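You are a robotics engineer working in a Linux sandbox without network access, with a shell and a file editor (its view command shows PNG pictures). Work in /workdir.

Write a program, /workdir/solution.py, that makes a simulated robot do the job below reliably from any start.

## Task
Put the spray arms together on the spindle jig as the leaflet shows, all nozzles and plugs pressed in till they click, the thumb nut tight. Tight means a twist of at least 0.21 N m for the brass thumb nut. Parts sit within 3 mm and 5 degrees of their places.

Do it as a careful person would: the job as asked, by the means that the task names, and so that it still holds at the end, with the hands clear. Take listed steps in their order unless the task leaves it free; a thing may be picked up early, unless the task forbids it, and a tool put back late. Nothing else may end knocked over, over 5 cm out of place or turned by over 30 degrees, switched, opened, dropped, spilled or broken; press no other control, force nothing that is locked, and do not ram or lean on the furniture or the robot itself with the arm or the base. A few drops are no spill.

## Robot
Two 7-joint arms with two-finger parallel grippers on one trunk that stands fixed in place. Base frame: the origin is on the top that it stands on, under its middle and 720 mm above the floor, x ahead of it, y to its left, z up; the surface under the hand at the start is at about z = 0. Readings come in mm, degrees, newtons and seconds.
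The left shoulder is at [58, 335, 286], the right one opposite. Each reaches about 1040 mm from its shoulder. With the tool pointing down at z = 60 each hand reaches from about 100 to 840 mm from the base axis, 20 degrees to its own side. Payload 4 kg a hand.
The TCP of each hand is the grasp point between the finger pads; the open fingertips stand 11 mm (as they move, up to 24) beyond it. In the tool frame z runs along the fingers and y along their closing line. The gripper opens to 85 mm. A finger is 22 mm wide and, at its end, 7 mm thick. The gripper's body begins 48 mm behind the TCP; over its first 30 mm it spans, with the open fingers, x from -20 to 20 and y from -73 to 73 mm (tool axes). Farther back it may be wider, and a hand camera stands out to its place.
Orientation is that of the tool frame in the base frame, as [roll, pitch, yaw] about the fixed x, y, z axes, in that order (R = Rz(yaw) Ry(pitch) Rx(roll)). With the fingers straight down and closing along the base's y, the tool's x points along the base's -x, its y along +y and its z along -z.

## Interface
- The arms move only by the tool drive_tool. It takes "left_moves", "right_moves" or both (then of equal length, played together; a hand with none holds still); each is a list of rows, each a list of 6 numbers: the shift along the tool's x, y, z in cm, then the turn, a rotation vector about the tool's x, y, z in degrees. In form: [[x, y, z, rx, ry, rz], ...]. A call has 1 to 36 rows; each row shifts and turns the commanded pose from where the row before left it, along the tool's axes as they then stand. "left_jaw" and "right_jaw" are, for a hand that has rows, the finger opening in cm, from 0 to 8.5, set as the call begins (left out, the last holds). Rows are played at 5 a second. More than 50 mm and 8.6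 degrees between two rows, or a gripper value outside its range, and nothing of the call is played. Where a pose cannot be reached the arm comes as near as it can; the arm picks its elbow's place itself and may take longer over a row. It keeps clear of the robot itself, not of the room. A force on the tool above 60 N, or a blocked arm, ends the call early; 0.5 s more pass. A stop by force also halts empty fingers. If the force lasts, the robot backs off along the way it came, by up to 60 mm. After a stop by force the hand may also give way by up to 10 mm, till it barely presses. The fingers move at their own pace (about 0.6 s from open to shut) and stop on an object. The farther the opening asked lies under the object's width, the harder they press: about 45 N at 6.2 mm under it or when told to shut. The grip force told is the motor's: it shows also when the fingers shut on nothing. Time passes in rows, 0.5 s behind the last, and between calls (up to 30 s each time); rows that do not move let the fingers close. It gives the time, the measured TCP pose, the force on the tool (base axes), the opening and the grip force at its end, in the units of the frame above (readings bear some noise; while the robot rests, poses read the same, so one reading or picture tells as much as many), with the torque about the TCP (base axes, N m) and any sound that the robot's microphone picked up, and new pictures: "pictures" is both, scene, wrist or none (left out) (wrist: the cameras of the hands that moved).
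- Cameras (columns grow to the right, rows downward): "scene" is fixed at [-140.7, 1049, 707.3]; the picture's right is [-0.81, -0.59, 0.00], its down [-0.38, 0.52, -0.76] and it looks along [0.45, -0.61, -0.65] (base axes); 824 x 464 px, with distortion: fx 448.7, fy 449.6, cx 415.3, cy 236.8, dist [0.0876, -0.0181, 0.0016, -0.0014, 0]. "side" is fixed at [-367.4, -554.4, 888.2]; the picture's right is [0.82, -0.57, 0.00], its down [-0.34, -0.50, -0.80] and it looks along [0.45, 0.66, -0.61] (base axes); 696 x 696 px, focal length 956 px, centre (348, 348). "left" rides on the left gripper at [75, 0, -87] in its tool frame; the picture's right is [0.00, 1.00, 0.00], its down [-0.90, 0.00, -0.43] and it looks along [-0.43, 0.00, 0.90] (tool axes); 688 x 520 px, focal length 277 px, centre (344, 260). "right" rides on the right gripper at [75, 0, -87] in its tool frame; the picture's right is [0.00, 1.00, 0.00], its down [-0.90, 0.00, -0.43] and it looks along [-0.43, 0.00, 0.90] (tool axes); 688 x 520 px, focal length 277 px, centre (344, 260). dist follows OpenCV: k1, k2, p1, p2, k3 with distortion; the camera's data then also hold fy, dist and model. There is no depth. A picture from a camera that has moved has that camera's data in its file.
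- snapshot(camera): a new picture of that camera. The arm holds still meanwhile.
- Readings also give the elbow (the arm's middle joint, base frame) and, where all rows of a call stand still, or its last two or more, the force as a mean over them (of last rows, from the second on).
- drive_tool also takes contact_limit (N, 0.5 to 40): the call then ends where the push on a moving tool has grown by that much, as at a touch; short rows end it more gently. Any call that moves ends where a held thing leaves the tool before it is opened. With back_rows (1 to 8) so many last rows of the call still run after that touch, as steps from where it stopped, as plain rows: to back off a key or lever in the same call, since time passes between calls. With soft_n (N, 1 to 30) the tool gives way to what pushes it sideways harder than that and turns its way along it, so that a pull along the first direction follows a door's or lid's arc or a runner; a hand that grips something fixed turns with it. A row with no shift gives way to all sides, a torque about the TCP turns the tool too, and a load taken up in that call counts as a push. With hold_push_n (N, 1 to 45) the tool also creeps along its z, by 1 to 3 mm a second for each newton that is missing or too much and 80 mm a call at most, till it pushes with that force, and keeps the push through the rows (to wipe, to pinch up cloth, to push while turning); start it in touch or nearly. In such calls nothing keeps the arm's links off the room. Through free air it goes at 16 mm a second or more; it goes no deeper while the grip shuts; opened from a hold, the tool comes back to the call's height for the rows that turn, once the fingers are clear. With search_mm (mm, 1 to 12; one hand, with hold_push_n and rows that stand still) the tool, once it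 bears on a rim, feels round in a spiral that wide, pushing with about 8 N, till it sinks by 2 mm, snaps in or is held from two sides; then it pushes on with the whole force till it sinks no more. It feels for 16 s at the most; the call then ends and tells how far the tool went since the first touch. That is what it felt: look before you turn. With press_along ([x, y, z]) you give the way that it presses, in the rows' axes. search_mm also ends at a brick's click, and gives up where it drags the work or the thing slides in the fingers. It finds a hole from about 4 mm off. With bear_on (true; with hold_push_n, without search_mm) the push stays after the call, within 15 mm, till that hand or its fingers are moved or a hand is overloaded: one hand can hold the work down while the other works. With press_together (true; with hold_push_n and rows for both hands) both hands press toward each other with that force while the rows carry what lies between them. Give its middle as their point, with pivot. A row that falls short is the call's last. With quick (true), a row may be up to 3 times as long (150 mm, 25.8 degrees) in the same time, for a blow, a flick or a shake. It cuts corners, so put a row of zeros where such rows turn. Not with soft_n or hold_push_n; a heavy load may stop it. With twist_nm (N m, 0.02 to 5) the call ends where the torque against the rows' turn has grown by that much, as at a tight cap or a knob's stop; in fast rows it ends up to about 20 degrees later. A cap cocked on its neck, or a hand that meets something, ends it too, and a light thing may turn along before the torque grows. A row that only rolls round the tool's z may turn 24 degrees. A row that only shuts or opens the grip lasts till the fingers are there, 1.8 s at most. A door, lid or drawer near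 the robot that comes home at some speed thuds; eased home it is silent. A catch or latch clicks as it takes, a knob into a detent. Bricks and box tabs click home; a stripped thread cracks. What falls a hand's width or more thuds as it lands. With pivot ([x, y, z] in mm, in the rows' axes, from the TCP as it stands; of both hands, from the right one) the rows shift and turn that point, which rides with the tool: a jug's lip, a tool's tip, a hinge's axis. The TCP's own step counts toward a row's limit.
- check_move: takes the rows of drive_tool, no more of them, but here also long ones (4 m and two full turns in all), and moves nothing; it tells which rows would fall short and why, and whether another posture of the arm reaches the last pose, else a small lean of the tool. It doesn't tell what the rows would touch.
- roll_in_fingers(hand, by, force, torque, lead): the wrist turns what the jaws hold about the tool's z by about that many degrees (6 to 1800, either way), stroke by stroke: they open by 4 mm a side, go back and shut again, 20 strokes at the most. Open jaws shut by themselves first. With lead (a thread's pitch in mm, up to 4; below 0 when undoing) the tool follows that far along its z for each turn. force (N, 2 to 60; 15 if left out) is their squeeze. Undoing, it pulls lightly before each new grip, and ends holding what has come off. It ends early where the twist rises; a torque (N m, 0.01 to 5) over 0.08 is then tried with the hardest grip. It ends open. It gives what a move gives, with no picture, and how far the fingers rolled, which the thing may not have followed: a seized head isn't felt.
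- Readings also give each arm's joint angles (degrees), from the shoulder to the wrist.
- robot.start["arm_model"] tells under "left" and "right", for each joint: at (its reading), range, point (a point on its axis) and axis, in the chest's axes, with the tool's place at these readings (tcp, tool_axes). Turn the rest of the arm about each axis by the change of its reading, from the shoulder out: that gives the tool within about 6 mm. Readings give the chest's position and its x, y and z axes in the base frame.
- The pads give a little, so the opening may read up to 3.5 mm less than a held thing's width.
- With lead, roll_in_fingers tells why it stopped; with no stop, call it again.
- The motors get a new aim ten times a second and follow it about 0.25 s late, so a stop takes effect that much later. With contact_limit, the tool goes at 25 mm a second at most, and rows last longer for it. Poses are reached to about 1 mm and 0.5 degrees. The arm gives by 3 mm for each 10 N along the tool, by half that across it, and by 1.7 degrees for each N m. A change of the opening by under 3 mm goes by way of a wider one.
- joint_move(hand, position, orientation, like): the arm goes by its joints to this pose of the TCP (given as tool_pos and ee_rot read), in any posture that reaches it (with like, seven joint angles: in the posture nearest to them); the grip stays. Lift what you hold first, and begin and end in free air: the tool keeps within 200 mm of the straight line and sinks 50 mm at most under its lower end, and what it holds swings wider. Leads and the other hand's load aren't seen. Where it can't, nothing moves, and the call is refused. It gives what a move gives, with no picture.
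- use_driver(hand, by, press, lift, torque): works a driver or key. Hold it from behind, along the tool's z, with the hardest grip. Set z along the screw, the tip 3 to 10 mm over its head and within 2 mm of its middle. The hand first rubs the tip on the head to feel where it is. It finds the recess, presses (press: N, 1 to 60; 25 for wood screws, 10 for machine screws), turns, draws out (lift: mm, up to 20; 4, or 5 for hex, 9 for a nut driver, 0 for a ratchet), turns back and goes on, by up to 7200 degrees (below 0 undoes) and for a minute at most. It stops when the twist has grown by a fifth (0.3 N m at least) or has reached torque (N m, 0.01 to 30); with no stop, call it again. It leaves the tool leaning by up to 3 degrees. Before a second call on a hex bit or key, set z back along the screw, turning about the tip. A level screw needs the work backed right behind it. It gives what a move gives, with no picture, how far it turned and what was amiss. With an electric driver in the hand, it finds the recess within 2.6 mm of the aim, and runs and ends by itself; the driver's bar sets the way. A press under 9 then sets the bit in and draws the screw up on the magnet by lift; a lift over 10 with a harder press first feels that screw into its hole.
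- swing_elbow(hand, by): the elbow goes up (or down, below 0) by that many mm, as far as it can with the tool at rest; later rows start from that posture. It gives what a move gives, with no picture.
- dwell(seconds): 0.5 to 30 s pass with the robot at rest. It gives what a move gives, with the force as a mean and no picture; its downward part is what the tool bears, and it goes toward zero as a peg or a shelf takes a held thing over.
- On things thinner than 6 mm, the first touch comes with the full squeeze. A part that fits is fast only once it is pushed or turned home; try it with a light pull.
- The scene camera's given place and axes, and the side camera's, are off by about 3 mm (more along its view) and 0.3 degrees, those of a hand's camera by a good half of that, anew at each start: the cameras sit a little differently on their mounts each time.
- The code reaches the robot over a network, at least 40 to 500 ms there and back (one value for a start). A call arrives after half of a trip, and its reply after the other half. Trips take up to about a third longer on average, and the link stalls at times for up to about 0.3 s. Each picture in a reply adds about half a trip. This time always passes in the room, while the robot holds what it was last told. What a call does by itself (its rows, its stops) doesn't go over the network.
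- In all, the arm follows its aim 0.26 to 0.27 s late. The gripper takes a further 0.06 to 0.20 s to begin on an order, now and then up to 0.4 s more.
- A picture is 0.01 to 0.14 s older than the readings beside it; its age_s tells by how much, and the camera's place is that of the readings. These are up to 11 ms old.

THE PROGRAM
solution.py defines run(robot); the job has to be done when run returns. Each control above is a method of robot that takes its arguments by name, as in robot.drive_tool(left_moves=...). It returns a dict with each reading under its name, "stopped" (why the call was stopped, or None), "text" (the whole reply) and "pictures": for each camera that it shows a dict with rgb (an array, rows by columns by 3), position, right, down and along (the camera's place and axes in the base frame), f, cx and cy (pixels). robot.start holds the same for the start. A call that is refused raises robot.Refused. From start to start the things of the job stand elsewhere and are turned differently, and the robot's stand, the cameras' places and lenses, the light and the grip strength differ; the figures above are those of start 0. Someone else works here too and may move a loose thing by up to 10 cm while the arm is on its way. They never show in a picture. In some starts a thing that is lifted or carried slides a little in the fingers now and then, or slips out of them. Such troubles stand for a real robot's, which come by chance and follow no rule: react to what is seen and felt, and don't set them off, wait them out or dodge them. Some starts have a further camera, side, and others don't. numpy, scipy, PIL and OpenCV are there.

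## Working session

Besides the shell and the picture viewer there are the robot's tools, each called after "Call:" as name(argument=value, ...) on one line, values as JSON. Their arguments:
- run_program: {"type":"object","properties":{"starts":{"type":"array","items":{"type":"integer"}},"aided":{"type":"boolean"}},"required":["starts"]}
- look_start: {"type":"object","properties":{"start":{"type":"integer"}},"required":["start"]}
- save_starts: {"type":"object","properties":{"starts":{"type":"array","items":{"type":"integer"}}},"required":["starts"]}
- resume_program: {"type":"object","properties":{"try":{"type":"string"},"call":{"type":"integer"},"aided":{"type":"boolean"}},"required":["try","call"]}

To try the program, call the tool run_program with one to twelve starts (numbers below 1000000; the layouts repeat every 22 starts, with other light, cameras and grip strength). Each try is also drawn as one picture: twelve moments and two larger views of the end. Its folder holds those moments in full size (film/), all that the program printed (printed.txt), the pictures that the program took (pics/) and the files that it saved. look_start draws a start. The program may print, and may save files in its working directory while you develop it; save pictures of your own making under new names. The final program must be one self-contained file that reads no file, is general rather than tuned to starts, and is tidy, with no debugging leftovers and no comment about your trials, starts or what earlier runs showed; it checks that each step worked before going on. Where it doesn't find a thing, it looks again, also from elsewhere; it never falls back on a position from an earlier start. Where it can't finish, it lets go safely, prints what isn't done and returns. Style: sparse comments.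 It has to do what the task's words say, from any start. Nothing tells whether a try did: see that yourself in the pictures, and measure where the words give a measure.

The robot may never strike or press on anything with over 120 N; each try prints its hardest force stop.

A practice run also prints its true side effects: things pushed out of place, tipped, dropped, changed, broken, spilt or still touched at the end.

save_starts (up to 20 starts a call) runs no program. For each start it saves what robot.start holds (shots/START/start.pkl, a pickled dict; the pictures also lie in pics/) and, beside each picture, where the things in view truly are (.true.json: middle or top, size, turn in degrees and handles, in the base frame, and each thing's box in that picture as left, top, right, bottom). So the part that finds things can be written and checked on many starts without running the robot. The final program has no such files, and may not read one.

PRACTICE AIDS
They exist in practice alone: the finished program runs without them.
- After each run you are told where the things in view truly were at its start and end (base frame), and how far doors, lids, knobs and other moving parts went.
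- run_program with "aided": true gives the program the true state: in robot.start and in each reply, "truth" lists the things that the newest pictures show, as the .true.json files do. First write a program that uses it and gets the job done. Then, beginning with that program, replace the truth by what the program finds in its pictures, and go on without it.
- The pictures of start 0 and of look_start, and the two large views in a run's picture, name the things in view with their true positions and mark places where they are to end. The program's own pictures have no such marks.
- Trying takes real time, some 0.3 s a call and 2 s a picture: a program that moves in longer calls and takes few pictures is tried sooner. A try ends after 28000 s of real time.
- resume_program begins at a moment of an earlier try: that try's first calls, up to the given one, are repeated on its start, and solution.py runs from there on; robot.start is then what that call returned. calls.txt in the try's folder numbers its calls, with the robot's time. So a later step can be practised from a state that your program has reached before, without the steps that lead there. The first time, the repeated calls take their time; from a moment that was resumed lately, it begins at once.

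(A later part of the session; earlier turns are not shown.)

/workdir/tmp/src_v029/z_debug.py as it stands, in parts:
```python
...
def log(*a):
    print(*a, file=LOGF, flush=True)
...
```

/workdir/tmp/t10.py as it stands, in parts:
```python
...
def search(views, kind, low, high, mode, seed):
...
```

Call:
run_program(starts=[44,45,46,47,48,49,50,51,52,53,54,55])

```text
start 44: the program ran to its end; ended at 1071 s after 472 calls; force stops 0; side effects: none; picture: runs/029_start44/film.png
truly, at the start (base frame, mm): wash arm middle [205.0, 538.0, 9.0], turned 4.0 degrees; rinse arm middle [298.0, 86.0, 8.0], turned -8.0 degrees; bearing bush middle [541.0, 581.0, 6.0], turned -140.0 degrees; spacer sleeve middle [609.0, 636.0, 14.0], turned -97.0 degrees; thrust ring middle [385.0, 10.0, 5.0], turned 40.0 degrees; wash nozzle middle [49.0, 638.0, 12.0], turned -171.0 degrees; wash nozzle middle [478.0, 579.0, 12.0], turned 77.0 degrees; wash nozzle middle [537.0, 737.0, 12.0], turned 3.0 degrees; large end plug middle [429.0, 641.0, 12.0], turned -106.0 degrees; wash nozzle middle [118.0, 695.0, 12.0], turned -39.0 degrees; wash nozzle middle [77.0, 744.0, 12.0], turned 91.0 degrees; wash nozzle middle [306.0, 774.0, 12.0], turned 154.0 degrees; large end plug middle [372.0, 741.0, 12.0], turned 174.0 degrees; rinse nozzle middle [343.0, -10.0, 12.0], turned 90.0 degrees; small end plug middle [73.0, -42.0, 12.0], turned 66.0 degrees; small end plug middle [479.0, 47.0, 12.0], turned -89.0 degrees
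truly, at the end (base frame, mm): wash arm middle [295.0, 320.0, 41.0], turned 90.0 degrees; rinse arm middle [296.0, 320.0, 85.0], turned 0.0 degrees; bearing bush middle [295.0, 320.0, 26.0], turned 173.0 degrees; thrust ring middle [295.0, 320.0, 97.0], turned 43.0 degrees; wash nozzle middle [295.0, 428.0, 53.0], turned 54.0 degrees; wash nozzle middle [295.0, 270.0, 53.0], turned -108.0 degrees; wash nozzle middle [295.0, 399.0, 53.0], turned 156.0 degrees; large end plug middle [295.0, 460.0, 53.0], turned 167.0 degrees; wash nozzle middle [296.0, 212.0, 53.0], turned -161.0 degrees; wash nozzle middle [296.0, 241.0, 53.0], turned 59.0 degrees; wash nozzle middle [295.0, 370.0, 53.0], turned 114.0 degrees; large end plug middle [296.0, 180.0, 53.0], turned 171.0 degrees; rinse nozzle middle [348.0, 320.0, 96.0], turned 168.0 degrees; small end plug middle [176.0, 320.0, 96.0], turned 107.0 degrees; small end plug middle [416.0, 321.0, 96.0], turned -30.0 degrees; rinse nozzle middle [244.0, 320.0, 96.0], turned -159.0 degrees
the wash nozzle was not where it had been seen
the large end plug slipped out of the fingers
the large end plug was not where it had been seen
The spray arms are assembled and the thumb nut is tight.

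start 45: the program ran to its end; ended at 955 s after 417 calls; force stops 0; side effects: none; picture: runs/029_start45/film.png
truly, at the start (base frame, mm): wash arm middle [334.0, 494.0, 9.0], turned -5.0 degrees; rinse arm middle [321.0, 45.0, 8.0], turned 11.0 degrees; bearing bush middle [471.0, 629.0, 6.0], turned 165.0 degrees; spacer sleeve middle [453.0, 570.0, 14.0], turned -18.0 degrees; thrust ring middle [171.0, -35.0, 5.0], turned -89.0 degrees; wash nozzle middle [263.0, 699.0, 12.0], turned -146.0 degrees; wash nozzle middle [179.0, 721.0, 12.0], turned -153.0 degrees; wash nozzle middle [496.0, 563.0, 12.0], turned -54.0 degrees; large end plug middle [144.0, 263.0, 12.0], turned -104.0 degrees; wash nozzle middle [399.0, 709.0, 12.0], turned 175.0 degrees; wash nozzle middle [178.0, 413.0, 12.0], turned -125.0 degrees; wash nozzle middle [185.0, 612.0, 12.0], turned 164.0 degrees; large end plug middle [326.0, 686.0, 12.0], turned 55.0 degrees; rinse nozzle middle [580.0, -111.0, 12.0], turned -39.0 degrees; small end plug middle [136.0, 182.0, 12.0], turned -16.0 degrees; small end plug middle [94.0, -26.0, 12.0], turned 166.0 degrees
truly, at the end (base frame, mm): wash arm middle [345.0, 270.0, 41.0], turned -90.0 degrees; rinse arm middle [346.0, 269.0, 85.0], turned 180.0 degrees; bearing bush middle [345.0, 270.0, 26.0], turned -142.0 degrees; spacer sleeve middle [344.0, 270.0, 64.0], turned -119.0 degrees; thrust ring middle [345.0, 271.0, 97.0], turned 26.0 degrees; wash nozzle middle [345.0, 220.0, 53.0], turned -153.0 degrees; wash nozzle middle [346.0, 378.0, 53.0], turned 152.0 degrees; wash nozzle middle [345.0, 191.0, 53.0], turned -63.0 degrees; large end plug middle [346.0, 410.0, 53.0], turned -80.0 degrees; wash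 nozzle middle [344.0, 162.0, 53.0], turned 108.0 degrees; wash nozzle middle [345.0, 320.0, 53.0], turned -90.0 degrees; wash nozzle middle [346.0, 349.0, 53.0], turned 37.0 degrees; large end plug middle [344.0, 130.0, 53.0], turned 8.0 degrees; rinse nozzle middle [430.0, 269.0, 96.0], turned 37.0 degrees; small end plug middle [226.0, 270.0, 95.0], turned -13.0 degrees; small end plug middle [466.0, 269.0, 95.0], turned 59.0 degrees
the spacer sleeve was not where it had been seen
the large end plug was not where it had been seen
the large end plug was not where it had been seen
The spray arms are assembled and the thumb nut is tight.

start 46: the program ran to its end; ended at 963 s after 438 calls; force stops 0; side effects: none; picture: runs/029_start46/film.png
truly, at the start (base frame, mm): wash arm middle [336.0, 594.0, 9.0], turned -2.0 degrees; rinse arm middle [354.0, 153.0, 8.0], turned -2.0 degrees; bearing bush middle [449.0, 806.0, 6.0], turned -134.0 degrees; spacer sleeve middle [519.0, 676.0, 14.0], turned -19.0 degrees; thrust ring middle [640.0, 29.0, 5.0], turned 114.0 degrees; wash nozzle middle [427.0, 657.0, 12.0], turned 172.0 degrees; wash nozzle middle [146.0, 381.0, 12.0], turned -61.0 degrees; wash nozzle middle [607.0, 711.0, 12.0], turned -72.0 degrees; large end plug middle [438.0, 716.0, 12.0], turned -109.0 degrees; wash nozzle middle [155.0, 437.0, 12.0], turned -65.0 degrees; wash nozzle middle [158.0, 475.0, 12.0], turned 159.0 degrees; wash nozzle middle [152.0, 608.0, 12.0], turned -162.0 degrees; large end plug middle [119.0, 768.0, 12.0], turned 4.0 degrees; rinse nozzle middle [142.0, 279.0, 12.0], turned 170.0 degrees; small end plug middle [88.0, 98.0, 12.0], turned -57.0 degrees; small end plug middle [589.0,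 80.0, 12.0], turned 131.0 degrees
truly, at the end (base frame, mm): wash arm middle [345.0, 369.0, 41.0], turned 90.0 degrees; rinse arm middle [346.0, 370.0, 85.0], turned 0.0 degrees; bearing bush middle [345.0, 370.0, 26.0], turned -153.0 degrees; spacer sleeve middle [345.0, 369.0, 64.0], turned -76.0 degrees; thrust ring middle [346.0, 370.0, 97.0], turned -140.0 degrees; wash nozzle middle [345.0, 419.0, 53.0], turned 116.0 degrees; wash nozzle middle [345.0, 448.0, 53.0], turned -28.0 degrees; wash nozzle middle [345.0, 477.0, 53.0], turned -91.0 degrees; large end plug middle [345.0, 509.0, 53.0], turned -87.0 degrees; wash nozzle middle [345.0, 319.0, 53.0], turned -117.0 degrees; wash nozzle middle [345.0, 290.0, 53.0], turned -167.0 degrees; wash nozzle middle [345.0, 261.0, 53.0], turned 77.0 degrees; large end plug middle [345.0, 230.0, 53.0], turned -8.0 degrees; rinse nozzle middle [294.0, 370.0, 96.0], turned -180.0 degrees; small end plug middle [466.0, 370.0, 95.0], turned -24.0 degrees; small end plug middle [226.0, 370.0, 95.0], turned -118.0 degrees
the wash nozzle was not where it had been seen
The spray arms are assembled and the thumb nut is tight.

start 47: the program ran to its end; ended at 827 s after 378 calls; force stops 0; side effects: none; picture: runs/029_start47/film.png
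truly, at the start (base frame, mm): wash arm middle [262.0, 580.0, 9.0], turned 5.0 degrees; rinse arm middle [356.0, 162.0, 8.0], turned 1.0 degrees; bearing bush middle [144.0, 680.0, 6.0], turned 46.0 degrees; spacer sleeve middle [505.0, 621.0, 14.0], turned -163.0 degrees; thrust ring middle [83.0, 91.0, 5.0], turned -162.0 degrees; wash nozzle middle [470.0, 677.0, 12.0], turned 59.0 degrees; wash nozzle middle [555.0, 688.0, 12.0], turned 128.0 degrees; wash nozzle middle [515.0, 723.0, 12.0], turned -21.0 degrees; large end plug middle [258.0, 805.0, 12.0], turned 178.0 degrees; wash nozzle middle [96.0, 684.0, 12.0], turned 13.0 degrees; wash nozzle middle [430.0, 649.0, 12.0], turned -92.0 degrees; wash nozzle middle [321.0, 815.0, 12.0], turned 0.0 degrees; large end plug middle [372.0, 837.0, 12.0], turned -33.0 degrees; rinse nozzle middle [162.0, 195.0, 12.0], turned -4.0 degrees; small end plug middle [160.0, 362.0, 12.0], turned -148.0 degrees; small end plug middle [501.0, 8.0, 12.0], turned -159.0 degrees
truly, at the end (base frame, mm): wash arm middle [345.0, 371.0, 41.0], turned 90.0 degrees; rinse arm middle [346.0, 370.0, 86.0], turned 0.0 degrees; bearing bush middle [345.0, 370.0, 26.0], turned 119.0 degrees; spacer sleeve middle [345.0, 370.0, 64.0], turned 152.0 degrees; thrust ring middle [345.0, 371.0, 97.0], turned 171.0 degrees; wash nozzle middle [346.0, 263.0, 53.0], turned 17.0 degrees; wash nozzle middle [344.0, 479.0, 53.0], turned 106.0 degrees; wash nozzle middle [345.0, 450.0, 53.0], turned -101.0 degrees; large end plug middle [346.0, 231.0, 53.0], turned 115.0 degrees; wash nozzle middle [345.0, 321.0, 53.0], turned -10.0 degrees; wash nozzle middle [345.0, 292.0, 53.0], turned -78.0 degrees; wash nozzle middle [345.0, 421.0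, 53.0], turned -42.0 degrees; large end plug middle [344.0, 511.0, 53.0], turned -67.0 degrees; rinse nozzle middle [261.0, 371.0, 96.0], turned 15.0 degrees; small end plug middle [225.0, 371.0, 96.0], turned 154.0 degrees; small end plug middle [466.0, 369.0, 96.0], turned -86.0 degrees
The spray arms are assembled and the thumb nut is tight.

start 48: the program ran to its end; ended at 827 s after 376 calls; force stops 0; side effects: none; picture: runs/029_start48/film.png
truly, at the start (base frame, mm): wash arm middle [364.0, 497.0, 9.0], turned 2.0 degrees; rinse arm middle [342.0, 56.0, 8.0], turned -2.0 degrees; bearing bush middle [435.0, 574.0, 6.0], turned -75.0 degrees; spacer sleeve middle [308.0, 687.0, 14.0], turned -162.0 degrees; thrust ring middle [134.0, 14.0, 5.0], turned 34.0 degrees; wash nozzle middle [46.0, 589.0, 12.0], turned -94.0 degrees; wash nozzle middle [519.0, 552.0, 12.0], turned 102.0 degrees; wash nozzle middle [81.0, 445.0, 12.0], turned -40.0 degrees; large end plug middle [125.0, 710.0, 12.0], turned -130.0 degrees; wash nozzle middle [174.0, 377.0, 12.0], turned -112.0 degrees; wash nozzle middle [429.0, 693.0, 12.0], turned -3.0 degrees; wash nozzle middle [505.0, 601.0, 12.0], turned -60.0 degrees; large end plug middle [576.0, 537.0, 12.0], turned -142.0 degrees; rinse nozzle middle [184.0, 75.0, 12.0], turned 79.0 degrees; small end plug middle [79.0, -54.0, 12.0], turned 27.0 degrees; small end plug middle [398.0, 4.0, 12.0], turned -165.0 degrees
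truly, at the end (base frame, mm): wash arm middle [345.0, 270.0, 41.0], turned -90.0 degrees; rinse arm middle [345.0, 270.0, 85.0], turned -180.0 degrees; bearing bush middle [345.0, 269.0, 26.0], turned -66.0 degrees; spacer sleeve middle [345.0, 270.0, 64.0], turned -166.0 degrees; thrust ring middle [344.0, 270.0, 97.0], turned 40.0 degrees; wash nozzle middle [345.0, 220.0, 53.0], turned 166.0 degrees; wash nozzle middle [344.0, 378.0, 53.0], turned 49.0 degrees; wash nozzle middle [345.0, 320.0, 53.0], turned -44.0 degrees; large end plug middle [344.0, 410.0, 53.0], turned 164.0 degrees; wash nozzle middle [345.0, 349.0, 53.0], turned 150.0 degrees; wash nozzle middle [345.0, 191.0, 53.0], turned -8.0 degrees; wash nozzle middle [346.0, 162.0, 53.0], turned -60.0 degrees; large end plug middle [346.0, 130.0, 53.0], turned 99.0 degrees; rinse nozzle middle [260.0, 270.0, 95.0], turned 74.0 degrees; small end plug middle [225.0, 270.0, 95.0], turned 68.0 degrees; small end plug middle [465.0, 271.0, 96.0], turned -114.0 degrees
The spray arms are assembled and the thumb nut is tight.

start 49: the program ran to its end; ended at 879 s after 391 calls; force stops 0; side effects: none; picture: runs/029_start49/film.png
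truly, at the start (base frame, mm): wash arm middle [345.0, 512.0, 9.0], turned 1.0 degrees; rinse arm middle [353.0, 73.0, 8.0], turned -2.0 degrees; bearing bush middle [574.0, 627.0, 6.0], turned 165.0 degrees; spacer sleeve middle [510.0, 713.0, 14.0], turned -49.0 degrees; thrust ring middle [108.0, -78.0, 5.0], turned -138.0 degrees; wash nozzle middle [285.0, 717.0, 12.0], turned -78.0 degrees; wash nozzle middle [143.0, 459.0, 12.0], turned 67.0 degrees; wash nozzle middle [55.0, 459.0, 12.0], turned -14.0 degrees; large end plug middle [121.0, 628.0, 12.0], turned -155.0 degrees; wash nozzle middle [332.0, 704.0, 12.0], turned -68.0 degrees; wash nozzle middle [112.0, 579.0, 12.0], turned 14.0 degrees; wash nozzle middle [126.0, 674.0, 12.0], turned -31.0 degrees; large end plug middle [495.0, 589.0, 12.0], turned -40.0 degrees; rinse nozzle middle [560.0, -93.0, 12.0], turned -95.0 degrees; small end plug middle [275.0, 11.0, 12.0], turned 35.0 degrees; small end plug middle [404.0, -42.0, 12.0], turned 86.0 degrees
truly, at the end (base frame, mm): wash arm middle [345.0, 270.0, 41.0], turned -90.0 degrees; rinse arm middle [344.0, 269.0, 85.0], turned -180.0 degrees; bearing bush middle [345.0, 270.0, 26.0], turned 72.0 degrees; spacer sleeve middle [344.0, 270.0, 64.0], turned -43.0 degrees; thrust ring middle [345.0, 270.0, 97.0], turned -135.0 degrees; wash nozzle middle [345.0, 220.0, 53.0], turned -87.0 degrees; wash nozzle middle [345.0, 349.0, 53.0], turned -28.0 degrees; wash nozzle middle [345.0, 320.0, 53.0], turned 2.0 degrees; large end plug middle [346.0, 410.0, 53.0], turned 87.0 degrees; wash nozzle middle [344.0, 162.0, 53.0], turned 170.0 degrees; wash nozzle middle [346.0, 378.0, 53.0], turned 53.0 degrees; wash nozzle middle [344.0, 191.0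, 53.0], turned 142.0 degrees; large end plug middle [344.0, 130.0, 53.0], turned -162.0 degrees; rinse nozzle middle [259.0, 269.0, 96.0], turned -144.0 degrees; small end plug middle [465.0, 270.0, 96.0], turned 87.0 degrees; small end plug middle [224.0, 269.0, 95.0], turned 110.0 degrees
The spray arms are assembled and the thumb nut is tight.

start 50: the program ran to its end; ended at 1074 s after 450 calls; force stops 0; side effects: none; picture: runs/029_start50/film.png
truly, at the start (base frame, mm): wash arm middle [350.0, 492.0, 9.0], turned -2.0 degrees; rinse arm middle [350.0, 52.0, 8.0], turned 2.0 degrees; bearing bush middle [225.0, 716.0, 6.0], turned -128.0 degrees; spacer sleeve middle [73.0, 564.0, 14.0], turned 110.0 degrees; thrust ring middle [385.0, -16.0, 5.0], turned 120.0 degrees; wash nozzle middle [292.0, 731.0, 12.0], turned 110.0 degrees; wash nozzle middle [122.0, 399.0, 12.0], turned -51.0 degrees; wash nozzle middle [474.0, 587.0, 12.0], turned 125.0 degrees; large end plug middle [181.0, 359.0, 12.0], turned 1.0 degrees; wash nozzle middle [420.0, 694.0, 12.0], turned 106.0 degrees; wash nozzle middle [496.0, 629.0, 12.0], turned 8.0 degrees; wash nozzle middle [567.0, 518.0, 12.0], turned 16.0 degrees; large end plug middle [284.0, 685.0, 12.0], turned 88.0 degrees; rinse nozzle middle [109.0, 136.0, 12.0], turned -74.0 degrees; small end plug middle [513.0, 19.0, 12.0], turned 22.0 degrees; small end plug middle [55.0, 156.0, 12.0], turned 27.0 degrees
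truly, at the end (base frame, mm): wash arm middle [345.0, 270.0, 41.0], turned -90.0 degrees; rinse arm middle [345.0, 270.0, 85.0], turned 180.0 degrees; bearing bush middle [345.0, 270.0, 26.0], turned -113.0 degrees; spacer sleeve middle [345.0, 270.0, 64.0], turned 14.0 degrees; thrust ring middle [345.0, 270.0, 97.0], turned -174.0 degrees; wash nozzle middle [345.0, 349.0, 53.0], turned -1.0 degrees; wash nozzle middle [345.0, 320.0, 53.0], turned -4.0 degrees; wash nozzle middle [345.0, 378.0, 53.0], turned 92.0 degrees; large end plug middle [345.0, 410.0, 54.0], turned 66.0 degrees; wash nozzle middle [346.0, 220.0, 53.0], turned 51.0 degrees; wash nozzle middle [346.0, 191.0, 53.0], turned -1.0 degrees; wash nozzle middle [346.0, 162.0, 53.0], turned 24.0 degrees; large end plug middle [346.0, 130.0, 53.0], turned 21.0 degrees; rinse nozzle middle [260.0, 270.0, 96.0], turned -70.0 degrees; small end plug middle [465.0, 270.0, 96.0], turned 70.0 degrees; small end plug middle [225.0, 270.0, 96.0], turned 47.0 degrees
the large end plug was not where it had been seen
the rinse nozzle slipped out of the fingers
The spray arms are assembled and the thumb nut is tight.

start 51: the program ran to its end; ended at 906 s after 394 calls; force stops 0; side effects: none; picture: runs/029_start51/film.png
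truly, at the start (base frame, mm): wash arm middle [207.0, 506.0, 9.0], turned 177.0 degrees; rinse arm middle [331.0, 56.0, 8.0], turned 1.0 degrees; bearing bush middle [609.0, 632.0, 6.0], turned -177.0 degrees; spacer sleeve middle [470.0, 580.0, 14.0], turned -170.0 degrees; thrust ring middle [443.0, -19.0, 5.0], turned -77.0 degrees; wash nozzle middle [212.0, 717.0, 12.0], turned -142.0 degrees; wash nozzle middle [165.0, 587.0, 12.0], turned 55.0 degrees; wash nozzle middle [106.0, 383.0, 12.0], turned 3.0 degrees; large end plug middle [534.0, 572.0, 12.0], turned 69.0 degrees; wash nozzle middle [170.0, 270.0, 12.0], turned 49.0 degrees; wash nozzle middle [499.0, 642.0, 12.0], turned -66.0 degrees; wash nozzle middle [341.0, 705.0, 12.0], turned 153.0 degrees; large end plug middle [663.0, 510.0, 12.0], turned -74.0 degrees; rinse nozzle middle [137.0, 163.0, 12.0], turned -8.0 degrees; small end plug middle [53.0, -129.0, 12.0], turned 147.0 degrees; small end plug middle [135.0, 43.0, 12.0], turned -94.0 degrees
truly, at the end (base frame, mm): wash arm middle [345.0, 270.0, 41.0], turned 90.0 degrees; rinse arm middle [345.0, 270.0, 85.0], turned 180.0 degrees; bearing bush middle [346.0, 270.0, 26.0], turned 79.0 degrees; spacer sleeve middle [345.0, 270.0, 64.0], turned -178.0 degrees; thrust ring middle [344.0, 270.0, 97.0], turned -16.0 degrees; wash nozzle middle [345.0, 220.0, 53.0], turned 165.0 degrees; wash nozzle middle [345.0, 349.0, 53.0], turned 83.0 degrees; wash nozzle middle [345.0, 378.0, 53.0], turned -144.0 degrees; large end plug middle [344.0, 410.0, 53.0], turned 90.0 degrees; wash nozzle middle [345.0, 320.0, 53.0], turned 133.0 degrees; wash nozzle middle [346.0, 162.0, 53.0], turned -89.0 degrees; wash nozzle middle [345.0, 191.0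, 53.0], turned 80.0 degrees; large end plug middle [346.0, 130.0, 53.0], turned 100.0 degrees; rinse nozzle middle [293.0, 270.0, 96.0], turned 35.0 degrees; small end plug middle [225.0, 271.0, 95.0], turned 123.0 degrees; small end plug middle [465.0, 269.0, 96.0], turned 30.0 degrees
The spray arms are assembled and the thumb nut is tight.

start 52: the program ran to its end; ended at 986 s after 449 calls; force stops 0; side effects: none; picture: runs/029_start52/film.png
truly, at the start (base frame, mm): wash arm middle [295.0, 532.0, 9.0], turned 2.0 degrees; rinse arm middle [289.0, 96.0, 8.0], turned 6.0 degrees; bearing bush middle [408.0, 634.0, 6.0], turned 39.0 degrees; spacer sleeve middle [242.0, 749.0, 14.0], turned -45.0 degrees; thrust ring middle [54.0, 115.0, 5.0], turned -155.0 degrees; wash nozzle middle [127.0, 618.0, 12.0], turned -85.0 degrees; wash nozzle middle [452.0, 733.0, 12.0], turned 80.0 degrees; wash nozzle middle [506.0, 601.0, 12.0], turned 1.0 degrees; large end plug middle [36.0, 616.0, 12.0], turned -146.0 degrees; wash nozzle middle [329.0, 753.0, 12.0], turned 170.0 degrees; wash nozzle middle [129.0, 715.0, 12.0], turned -170.0 degrees; wash nozzle middle [372.0, 765.0, 12.0], turned 26.0 degrees; large end plug middle [193.0, 748.0, 12.0], turned -16.0 degrees; rinse nozzle middle [444.0, -9.0, 12.0], turned -102.0 degrees; small end plug middle [395.0, -29.0, 12.0], turned -27.0 degrees; small end plug middle [7.0, 225.0, 12.0], turned 167.0 degrees
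truly, at the end (base frame, mm): wash arm middle [295.0, 321.0, 41.0], turned 90.0 degrees; rinse arm middle [295.0, 320.0, 85.0], turned 0.0 degrees; bearing bush middle [296.0, 320.0, 26.0], turned -40.0 degrees; spacer sleeve middle [295.0, 320.0, 64.0], turned -84.0 degrees; thrust ring middle [295.0, 321.0, 97.0], turned -133.0 degrees; wash nozzle middle [294.0, 429.0, 53.0], turned 167.0 degrees; wash nozzle middle [295.0, 400.0, 53.0], turned -138.0 degrees; wash nozzle middle [295.0, 371.0, 53.0], turned -6.0 degrees; large end plug middle [294.0, 461.0, 53.0], turned 175.0 degrees; wash nozzle middle [296.0, 213.0, 53.0], turned 149.0 degrees; wash nozzle middle [296.0, 242.0, 53.0], turned -171.0 degrees; wash nozzle middle [295.0, 271.0, 53.0], turned -163.0 degrees; large end plug middle [296.0, 181.0, 53.0], turned -132.0 degrees; rinse nozzle middle [380.0, 320.0, 95.0], turned -32.0 degrees; small end plug middle [416.0, 319.0, 96.0], turned 62.0 degrees; small end plug middle [175.0, 320.0, 96.0], turned -141.0 degrees
the rinse nozzle slipped out of the fingers
The spray arms are assembled and the thumb nut is tight.

start 53: the program ran to its end; ended at 1038 s after 408 calls; force stops 0; side effects: none; picture: runs/029_start53/film.png
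truly, at the start (base frame, mm): wash arm middle [251.0, 470.0, 9.0], turned 1.0 degrees; rinse arm middle [272.0, 52.0, 8.0], turned 2.0 degrees; bearing bush middle [570.0, 672.0, 6.0], turned -104.0 degrees; spacer sleeve middle [493.0, 559.0, 14.0], turned 22.0 degrees; thrust ring middle [530.0, -7.0, 5.0], turned 117.0 degrees; wash nozzle middle [373.0, 630.0, 12.0], turned -173.0 degrees; wash nozzle middle [26.0, 543.0, 12.0], turned -103.0 degrees; wash nozzle middle [396.0, 700.0, 12.0], turned -23.0 degrees; large end plug middle [265.0, 727.0, 12.0], turned 0.0 degrees; wash nozzle middle [121.0, 677.0, 12.0], turned 70.0 degrees; wash nozzle middle [370.0, 557.0, 12.0], turned 98.0 degrees; wash nozzle middle [29.0, 642.0, 12.0], turned -103.0 degrees; large end plug middle [435.0, 546.0, 12.0], turned -50.0 degrees; rinse nozzle middle [472.0, 25.0, 12.0], turned -136.0 degrees; small end plug middle [377.0, -29.0, 12.0], turned 0.0 degrees; small end plug middle [450.0, -48.0, 12.0], turned -36.0 degrees
truly, at the end (base frame, mm): wash arm middle [295.0, 270.0, 41.0], turned -90.0 degrees; rinse arm middle [295.0, 270.0, 85.0], turned -180.0 degrees; bearing bush middle [295.0, 270.0, 26.0], turned 130.0 degrees; spacer sleeve middle [295.0, 270.0, 64.0], turned -49.0 degrees; thrust ring middle [295.0, 270.0, 97.0], turned 75.0 degrees; wash nozzle middle [295.0, 349.0, 53.0], turned 150.0 degrees; wash nozzle middle [295.0, 320.0, 53.0], turned -149.0 degrees; wash nozzle middle [294.0, 378.0, 53.0], turned -29.0 degrees; large end plug middle [294.0, 410.0, 53.0], turned -42.0 degrees; wash nozzle middle [296.0, 191.0, 53.0], turned -6.0 degrees; wash nozzle middle [296.0, 162.0, 53.0], turned 64.0 degrees; wash nozzle middle [295.0, 220.0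, 53.0], turned 39.0 degrees; large end plug middle [296.0, 130.0, 53.0], turned -64.0 degrees; rinse nozzle middle [380.0, 270.0, 95.0], turned -79.0 degrees; small end plug middle [415.0, 270.0, 96.0], turned 4.0 degrees; small end plug middle [175.0, 269.0, 96.0], turned 81.0 degrees
the thumb nut was not where it had been seen
The spray arms are assembled and the thumb nut is tight.

start 54: the program ran to its end; ended at 895 s after 375 calls; force stops 0; side effects: none; picture: runs/029_start54/film.png
truly, at the start (base frame, mm): wash arm middle [350.0, 592.0, 9.0], turned 1.0 degrees; rinse arm middle [350.0, 152.0, 8.0], turned 2.0 degrees; bearing bush middle [616.0, 728.0, 6.0], turned 103.0 degrees; spacer sleeve middle [77.0, 676.0, 14.0], turned 27.0 degrees; thrust ring middle [615.0, 68.0, 5.0], turned 9.0 degrees; wash nozzle middle [465.0, 681.0, 12.0], turned -1.0 degrees; wash nozzle middle [152.0, 487.0, 12.0], turned 150.0 degrees; wash nozzle middle [178.0, 821.0, 12.0], turned -152.0 degrees; large end plug middle [51.0, 600.0, 12.0], turned 123.0 degrees; wash nozzle middle [546.0, 649.0, 12.0], turned 133.0 degrees; wash nozzle middle [532.0, 824.0, 12.0], turned -143.0 degrees; wash nozzle middle [104.0, 566.0, 12.0], turned 16.0 degrees; large end plug middle [377.0, 784.0, 12.0], turned -120.0 degrees; rinse nozzle middle [263.0, 107.0, 12.0], turned -177.0 degrees; small end plug middle [126.0, 76.0, 12.0], turned 159.0 degrees; small end plug middle [171.0, 138.0, 12.0], turned -74.0 degrees
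truly, at the end (base frame, mm): wash arm middle [345.0, 371.0, 41.0], turned 90.0 degrees; rinse arm middle [346.0, 370.0, 85.0], turned 0.0 degrees; bearing bush middle [345.0, 370.0, 26.0], turned 8.0 degrees; spacer sleeve middle [346.0, 370.0, 64.0], turned 20.0 degrees; thrust ring middle [345.0, 370.0, 97.0], turned 106.0 degrees; wash nozzle middle [345.0, 421.0, 53.0], turned 23.0 degrees; wash nozzle middle [345.0, 321.0, 53.0], turned 68.0 degrees; wash nozzle middle [346.0, 263.0, 53.0], turned 90.0 degrees; large end plug middle [346.0, 231.0, 53.0], turned 72.0 degrees; wash nozzle middle [345.0, 450.0, 53.0], turned 174.0 degrees; wash nozzle middle [345.0, 479.0, 53.0], turned -79.0 degrees; wash nozzle middle [346.0, 292.0, 53.0], turned 14.0 degrees; large end plug middle [344.0, 511.0, 53.0], turned -111.0 degrees; rinse nozzle middle [398.0, 370.0, 96.0], turned -173.0 degrees; small end plug middle [226.0, 371.0, 95.0], turned -175.0 degrees; small end plug middle [466.0, 369.0, 96.0], turned -65.0 degrees
The spray arms are assembled and the thumb nut is tight.

start 55: the program ran to its end; ended at 818 s after 370 calls; force stops 0; side effects: none; picture: runs/029_start55/film.png
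truly, at the start (base frame, mm): wash arm middle [311.0, 589.0, 9.0], turned 2.0 degrees; rinse arm middle [350.0, 141.0, 8.0], turned 0.0 degrees; bearing bush middle [331.0, 807.0, 6.0], turned 35.0 degrees; spacer sleeve middle [536.0, 787.0, 14.0], turned -133.0 degrees; thrust ring middle [172.0, 136.0, 5.0], turned -85.0 degrees; wash nozzle middle [576.0, 694.0, 12.0], turned -158.0 degrees; wash nozzle middle [174.0, 526.0, 12.0], turned -61.0 degrees; large end plug middle [52.0, 609.0, 12.0], turned 20.0 degrees; wash nozzle middle [506.0, 676.0, 12.0], turned -144.0 degrees; wash nozzle middle [83.0, 772.0, 12.0], turned -112.0 degrees; wash nozzle middle [477.0, 839.0, 12.0], turned 144.0 degrees; large end plug middle [425.0, 720.0, 12.0], turned 149.0 degrees; rinse nozzle middle [545.0, 126.0, 12.0], turned 68.0 degrees; small end plug middle [493.0, 18.0, 12.0], turned -148.0 degrees; small end plug middle [166.0, 256.0, 12.0], turned 96.0 degrees; rinse nozzle middle [133.0, 50.0, 12.0], turned -123.0 degrees
truly, at the end (base frame, mm): wash arm middle [345.0, 370.0, 41.0], turned 90.0 degrees; rinse arm middle [346.0, 370.0, 85.0], turned 0.0 degrees; bearing bush middle [345.0, 371.0, 26.0], turned 35.0 degrees; spacer sleeve middle [345.0, 370.0, 64.0], turned -91.0 degrees; thrust ring middle [344.0, 370.0, 97.0], turned -56.0 degrees; wash nozzle middle [346.0, 262.0, 53.0], turned -86.0 degrees; wash nozzle middle [344.0, 449.0, 53.0], turned 126.0 degrees; wash nozzle middle [345.0, 320.0, 53.0], turned -64.0 degrees; large end plug middle [346.0, 230.0, 53.0], turned -69.0 degrees; wash nozzle middle [345.0, 420.0, 53.0], turned -173.0 degrees; wash nozzle middle [345.0, 291.0, 53.0], turned 173.0 degrees; wash nozzle middle [344.0,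 478.0, 53.0], turned 147.0 degrees; large end plug middle [344.0, 510.0, 53.0], turned 133.0 degrees; rinse nozzle middle [431.0, 371.0, 96.0], turned 129.0 degrees; small end plug middle [466.0, 371.0, 96.0], turned -73.0 degrees; small end plug middle [225.0, 370.0, 96.0], turned 103.0 degrees
The spray arms are assembled and the thumb nut is tight.
```

```bash
cd /workdir; cat > tmp/c4.py <<'E'
import glob,re,numpy as np,collections,sys
np.set_printoptions(precision=2,suppress=True,linewidth=200)
D=collections.defaultdict(list)
for f in sorted(glob.glob(f'/workdir/runs/{sys.argv[1]}_*/log.txt')):
    r=[];snaps=0;nofelt=[];nut=[]
    for l in open(f):
        m=re.match(r'\s+inspect ([a-z ]+) \[(.*?)\] (\S+) \[(.*)\]',l)
        if m:
            rims=[float(x) for x in re.findall(r'\d+\.\d+',m[4].replace('float64',''))] or [0]
            D[m[1]].append([float(m[2].split()[2]),float(m[3]),max(rims)])
            if m[1]=='thumb nut': nut.append(np.round(D[m[1]][-1],2).tolist())
        if re.match(r'put',l): last=l[4:20]
        m=re.match(r'\s+seated \[(.*?)\] (\S+)',l)
        if m and m[2]!='True': nofelt.append((last,m[1]))
        snaps+="snap" in l
        m=re.search(r"'fingers rolled': (.*?)[,}]",l)
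        if m: r.append(m[1]+'T'*('torque asked' in l))
    print(f[14:26],r,'snaps',snaps,nofelt,nut)
for k,v in D.items():
    v=np.array(v);print(k,len(v),'z',np.percentile(v[:,0],[0,50,100]),'like',np.percentile(v[:,1],[0,10,50]),'rim',np.percentile(v[:,2],[0,10,50]))
E
python tmp/c4.py 029
```

```text
029_start44/ ['1030.0', '750.0', '398.0T'] snaps 14 [] [[-0.12, 0.76, 0.62], [-0.58, 0.79, 0.61]]
029_start45/ ['1030.0', '740.0', '372.0T'] snaps 14 [('large end plug [', '-0.24  0.3   1.43')] [[0.5, 0.71, 0.54], [-1.0, 0.67, 0.55]]
029_start46/ ['1030.0', '740.0', '372.0T'] snaps 14 [('large end plug [', ' 1.44 -2.38  1.65'), ('large end plug [', ' 2.55 -0.69  1.63')] [[-0.2, 0.81, 0.61], [-0.3, 0.78, 0.64]]
029_start47/ ['1030.0', '740.0', '408.0T'] snaps 14 [('wash arm [344.96', '-0.44  1.13  4.04')] [[0.12, 0.76, 0.6], [-0.34, 0.62, 0.56]]
029_start48/ ['1030.0', '740.0', '398.0T'] snaps 14 [] [[-0.24, 0.78, 0.62], [-0.49, 0.7, 0.58]]
029_start49/ ['1030.0', '740.0', '398.0T'] snaps 14 [] [[-0.14, 0.8, 0.58], [-0.67, 0.83, 0.62]]
029_start50/ ['1030.0', '740.0', '398.0T'] snaps 14 [] [[-0.47, 0.74, 0.57], [-0.82, 0.74, 0.6]]
029_start51/ ['1030.0', '740.0', '397.0T'] snaps 14 [] [[0.08, 0.62, 0.47], [-0.91, 0.61, 0.56]]
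029_start52/ ['1030.0', '750.0', '372.0T'] snaps 14 [('large end plug [', '-3.21  5.29  2.2 ')] [[-0.47, 0.79, 0.63], [-0.04, 0.81, 0.67]]
029_start53/ ['1030.0', '750.0', '453.0T'] snaps 14 [] [[0.13, 0.8, 0.65], [-0.51, 0.76, 0.6]]
029_start54/ ['1030.0', '740.0', '372.0T'] snaps 14 [] [[-1.0, 0.68, 0.55], [-0.47, 0.58, 0.47]]
029_start55/ ['1030.0', '740.0', '397.0T'] snaps 14 [] [[-0.02, 0.74, 0.58], [-1.06, 0.72, 0.6]]
bearing bush 12 z [-1.36 -0.77  0.  ] like [0.46 0.51 0.6 ] rim [0.42 0.51 0.59]
wash arm 12 z [-0.09  0.23  0.69] like [0.58 0.59 0.69] rim [0.58 0.59 0.69]
wash nozzle 72 z [-3.03 -0.8   1.27] like [0.47 0.61 0.78] rim [0.26 0.4  0.54]
large end plug 28 z [-6.25 -1.1   7.33] like [0.   0.   0.68] rim [0.1  0.29 0.47]
spacer sleeve 12 z [-2.54 -0.97  1.13] like [0.55 0.6  0.71] rim [0.53 0.54 0.61]
rinse arm 12 z [-1.54 -0.65 -0.35] like [0.64 0.69 0.79] rim [0.64 0.69 0.79]
rinse nozzle 50 z [-3.19 -1.3   3.48] like [0.   0.51 0.67] rim [0.18 0.26 0.47]
small end plug 24 z [-4.73 -1.96  2.34] like [0.41 0.46 0.58] rim [0.34 0.42 0.46]
thrust ring 12 z [-1.11 -0.21  0.41] like [0.   0.58 0.67] rim [0.5  0.52 0.6 ]
thumb nut 24 z [-1.06 -0.41  0.5 ] like [0.58 0.62 0.75] rim [0.47 0.54 0.6 ]
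```

View /workdir/runs/029_start44/film.png

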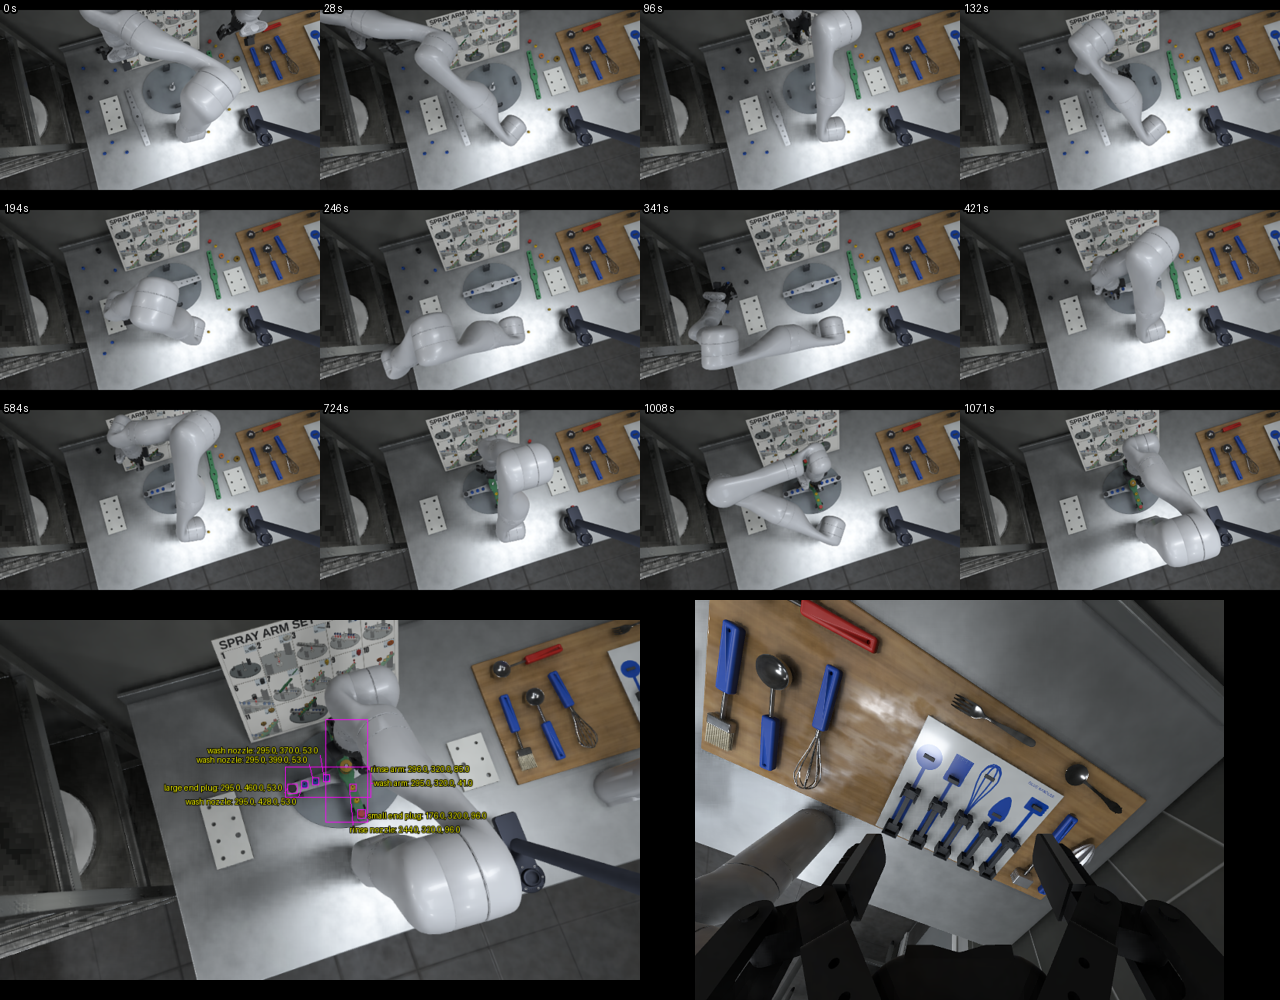

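```bash
cd /workdir; cat > tmp/fin.py <<'E'
import glob,sys,cv2,numpy as np
ims=[]
for d in sorted(glob.glob(f'/workdir/runs/{sys.argv[1]}_*')):
    f=sorted(glob.glob(d+'/pics/*_left.png'))[-1]
    im=cv2.imread(f)[40:400,120:570].copy()
    cv2.putText(im,d.split('_')[-1],(5,20),0,0.6,(0,255,255),2)
    ims.append(im)
while len(ims)%4: ims.append(ims[0]*0)
cv2.imwrite('/workdir/tmp/a.png',np.vstack([np.hstack(ims[i:i+4]) for i in range(0,len(ims),4)]))
E
python tmp/fin.py 029; grep -n "TROUBLE" -B6 -A12 runs/029_start45/log.txt | cut -c1-200 | sed -n 20,70p
```

```text
--
259-   confirm wash nozzle [-0.1   0.11] [0.84 0.84]
260-  338.4 drive moves=6 t_jaw=8.5 -> [297.1 718.5 233.2 134.9  -0.1   0. ] F [ 0.6 -0.5  0.4] gap 85.0 J3 -15   
261-  look
262-  340.8 drive moves=7 t_jaw=8.5 -> [204.5 716.5 155.8 165.2 -24.8   0.4] F [-0.6  0.2  0.1] gap 85.0 J3 -16   
263-  look
264-found large end plug [326.2 686.6  -0. ] 0.85 1
265:TROUBLE the large end plug was not where it had been seen
266-plan wash nozzle [398.79 709.47  -0.  ] room 7.0 [398.79 709.47  35.22 134.48   0.    -0.  ] stance 1 
267-  346.1 drive moves=7 t_jaw=2.7 -> [399.4 712.5  82.9 134.5  -0.2  -0.2] F [ 1.  -0.1  0.4] gap 26.9 J3 -8   
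268-  look
269-   confirm wash nozzle [-0.07 -0.06] [0.9 0.9]
270-  348.4 drive moves=3 -> [398.4 707.9  59.6 135.1   0.2   0. ] F [-0.5  0.3 -0.3] gap 26.9 J3 -8   
271-  look
272-   confirm wash nozzle [ 0.08 -0.19] [0.88 0.88]
273-  350.2 drive moves=4 limit=4 -> [398.6 707.8  39.7 135.    0.2   0.1] F [ 0.3 -0.6  0. ] gap 26.9 J3 -7   
274-  351.3 drive moves=2 limit=4 -> [399.3 709.9  35.  135.6   0.2   0.1] F [ 0.9 -0.3 -0.8] gap 26.9 J3 -7   
275-  352.8 drive moves=2 t_jaw=0.4 -> [399.1 709.8  34.7 135.6   0.2   0.1] F [-0.2  0.7 -0.8] gap 16.1 J3 -7   
276-   held [ 0.31  0.56 -0.52]
277-  354.2 drive moves=4 -> [397.2 709.4  80.9 135.5  -0.4  -0. ] F [-0.3  0.4  1. ] gap 16.1 J3 -8   
--
299-   confirm large end plug [-0.27 -0.11] [0.   0.49 0.21 0.  ]
300-  383.5 drive moves=7 t_jaw=8.5 -> [245.5 236.9 211.6 164.7  36.9  -0. ] F [-0.1  0.1  0.4] gap 84.5 J3 12   
301-  look
302-  386.1 drive moves=7 t_jaw=8.5 -> [ 212.4  302.6  183.4 -149.8   37.3    0.1] F [ 0.   1.  -0.5] gap 84.5 J3 28   
303-  look
304-found large end plug [143.5 263.6  -0. ] 0.81 1
305:TROUBLE the large end plug was not where it had been seen
306-  389.8 drive moves=9 t_jaw=8.5 -> [285.8 251.  210.4 150.4  37.1  -0.3] F [-0.1 -0.5 -0.4] gap 84.5 J3 10   
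307-  392.3 drive moves=9 t_jaw=8.5 -> [343.9 177.6 235.5  89.8  37.2   0. ] F [-0.7 -1.1  0.2] gap 84.5 J3 -4   
308-  look
309-  395.0 drive moves=8 t_jaw=8.5 -> [365.4 250.3 217.2 135.1  25.1   0. ] F [ 0.9  0.2 -0.2] gap 84.5 J3 7   
310-  look
311-  398.3 drive moves=11 t_jaw=8.5 -> [ 368.8  285.1  218.3 -149.8   25.1   -0. ] F [-0.4  0.2 -0.1] gap 84.5 J3 23   
312-  look
313-jig again [-0.12 -0.22] [0. 0.] [0.76 0.77 0.77]
314-   inspect large end plug [-0.05 -0.1   7.33] 0 [np.float64(0.08), np.float64(0.05), np.float64(0.32)]
315-   inspect large end plug [ 0.   -0.06  5.4 ] 0 [np.float64(0.1)]
316-plan large end plug [143.51 263.63  -0.  ] room 7.0 [142.48 256.07  36.47  82.19  40.     0.  ] stance 1 
317-  402.5 drive moves=9 t_jaw=3.2 -> [256.7 220.6 152.7 149.6  32.2   0. ] F [-0.2 -0.2  0. ] gap 32.3 J3 7   
```

View /workdir/tmp/a.png

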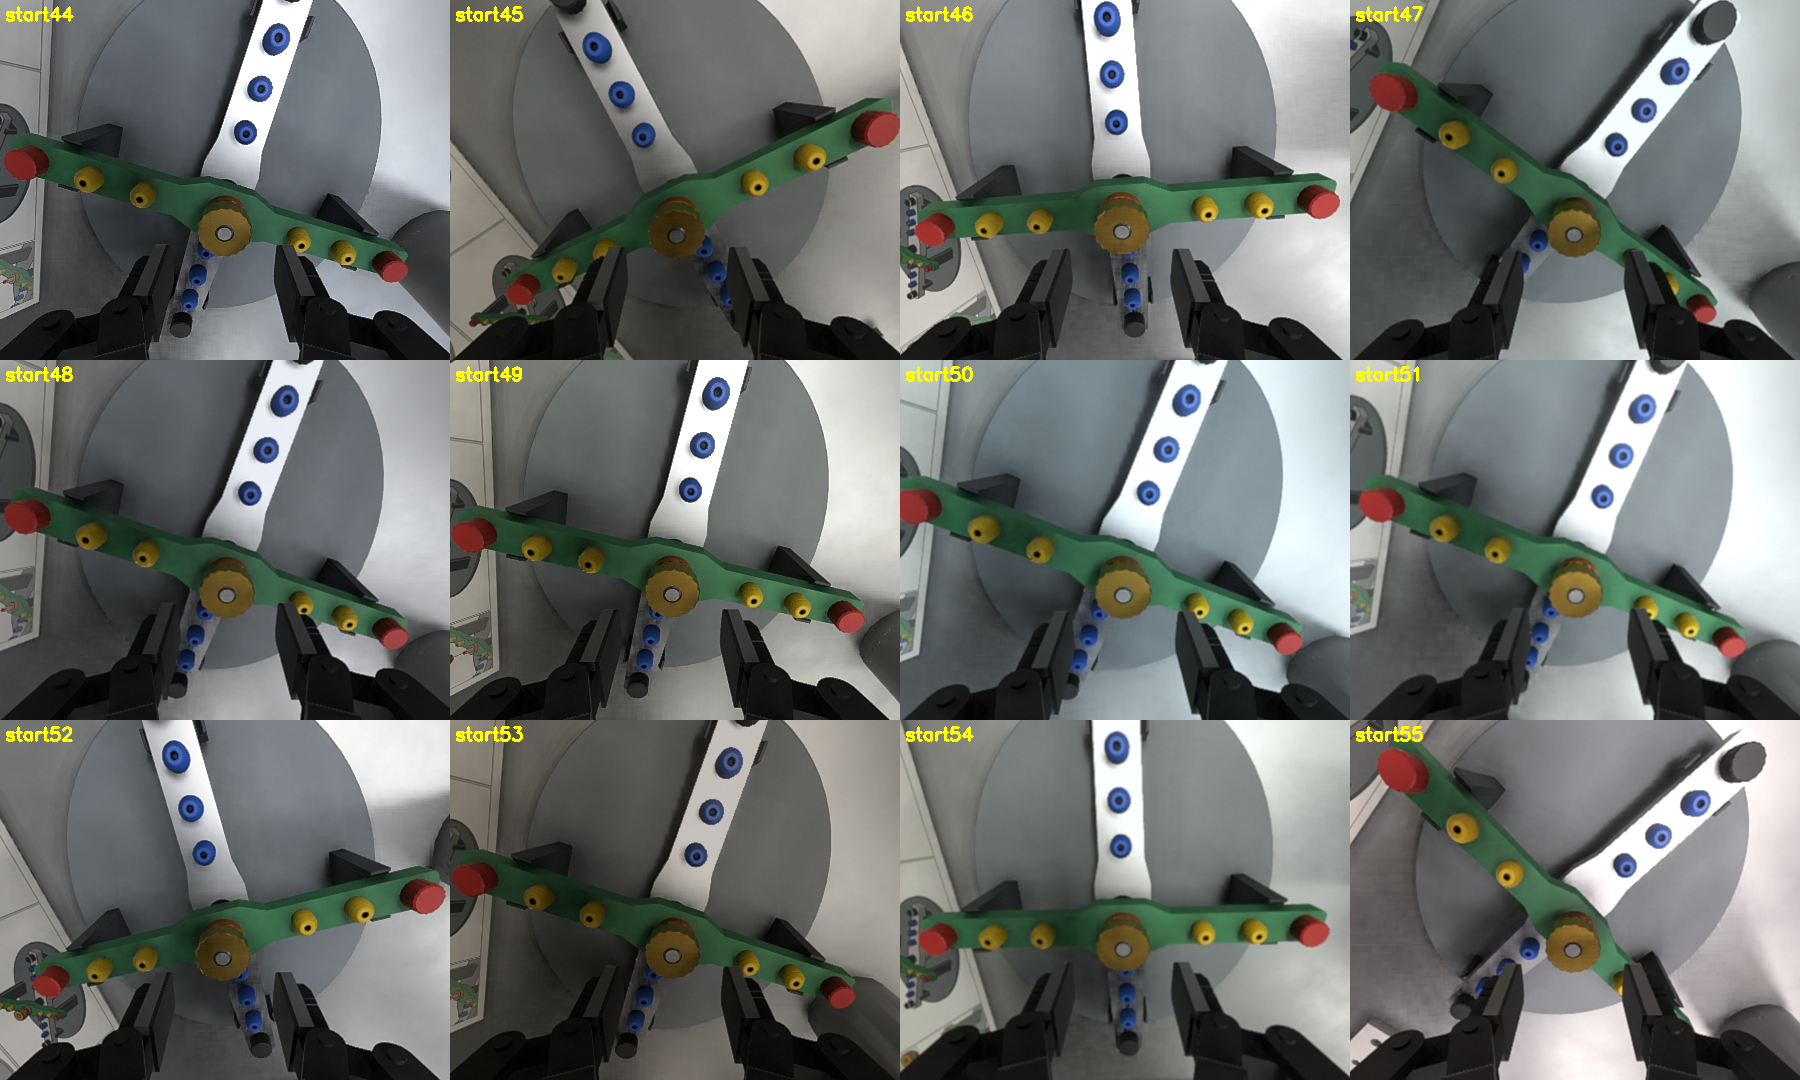

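```bash
cd /workdir; for s in 44 45 46 50 52 53; do echo "== $s"; grep -nE "TROUBLE|found|forget|drag|relay|pushed|(confirm|beside).*\] \[0\.[0-2 ]" runs/029_start$s/log.txt | awk -F: '$1>62' | cut -c1-150; done
```

```text
== 44
204:found wash nozzle [531.2 553.4   8. ] 0.86 0
205:TROUBLE the wash nozzle was not where it had been seen
206:plan wash nozzle [531.24 553.36   8.  ] room 7.0 [519.89 566.49  27.58 -87.49  30.     0.  ] stance 0 relay
228:plan wash nozzle [ 45.15 687.3    8.  ] room 7.0 [ 23.61 672.75  27.02  34.05  40.     0.  ] stance 0 relay
343:TROUBLE the large end plug slipped out of the fingers
363:found large end plug [430.1 618.    0. ] 0.54 1
367:   confirm large end plug [ 0.9  -1.08] [0.19 0.32 0.29 0.17]
372:found large end plug [422.4 610.3  10.5] 0.78 0
373:TROUBLE the large end plug was not where it had been seen
374:plan large end plug [422.4  610.26  10.5 ] room 7.0 [ 441.87  624.39   28.7  -144.03   32.      0.  ] stance 0 relay
== 45
68:found spacer sleeve [414.7 598.7  -0. ] 0.55 1
69:TROUBLE the spacer sleeve was not where it had been seen
264:found large end plug [326.2 686.6  -0. ] 0.85 1
265:TROUBLE the large end plug was not where it had been seen
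299:   confirm large end plug [-0.27 -0.11] [0.   0.49 0.21 0.  ]
304:found large end plug [143.5 263.6  -0. ] 0.81 1
305:TROUBLE the large end plug was not where it had been seen
349:   pushed -0.5895401672462413 True
== 46
118:TROUBLE the wash nozzle was not where it had been seen
123:found wash nozzle [ 49.6 435.5   8. ] 0.82 0
124:plan wash nozzle [ 49.6  435.47   8.  ] room 7.0 [ 56.42 432.63  26.56 -22.63  44.    -0.  ] stance 0 relay
146:plan wash nozzle [ 52.53 674.54   8.  ] room 7.0 [ 74.93 661.35  27.02 149.51  40.     0.  ] stance 0 relay
349:   pushed -0.5893373721879698 True
384:   pushed -0.7896100620664441 True
== 50
303:found large end plug [283.8 685.2  -0. ] 0.81 1
304:TROUBLE the large end plug was not where it had been seen
478:TROUBLE the rinse nozzle slipped out of the fingers
493:found rinse nozzle [436.6 192.5  17. ] 0.76 0
494:plan rinse nozzle [436.63 192.52  17.  ] room 7.0 [443.4  206.46  35.76  64.1   -0.     0.  ] stance 0 relay
515:plan rinse nozzle [455.26  74.96   7.  ] room 7.0 [431.86  63.57  27.06  25.96  40.     0.  ] stance 0 relay
== 52
292:   pushed -0.38956344511764485 True
473:TROUBLE the rinse nozzle slipped out of the fingers
488:found rinse nozzle [401.  179.2   7. ] 0.75 0
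489:plan rinse nozzle [401.03 179.21   7.  ] room 7.0 [392.96 171.01  25.42 135.47  -0.    -0.  ] stance 0 relay
509:plan rinse nozzle [404.82 125.62   7.  ] room 7.0 [381.83 113.43  27.06  27.92  40.     0.  ] stance 0 relay
== 53
494:found thumb nut [ 342.3 -102.4    0. ] 0.75 1
495:TROUBLE the thumb nut was not where it had been seen
```

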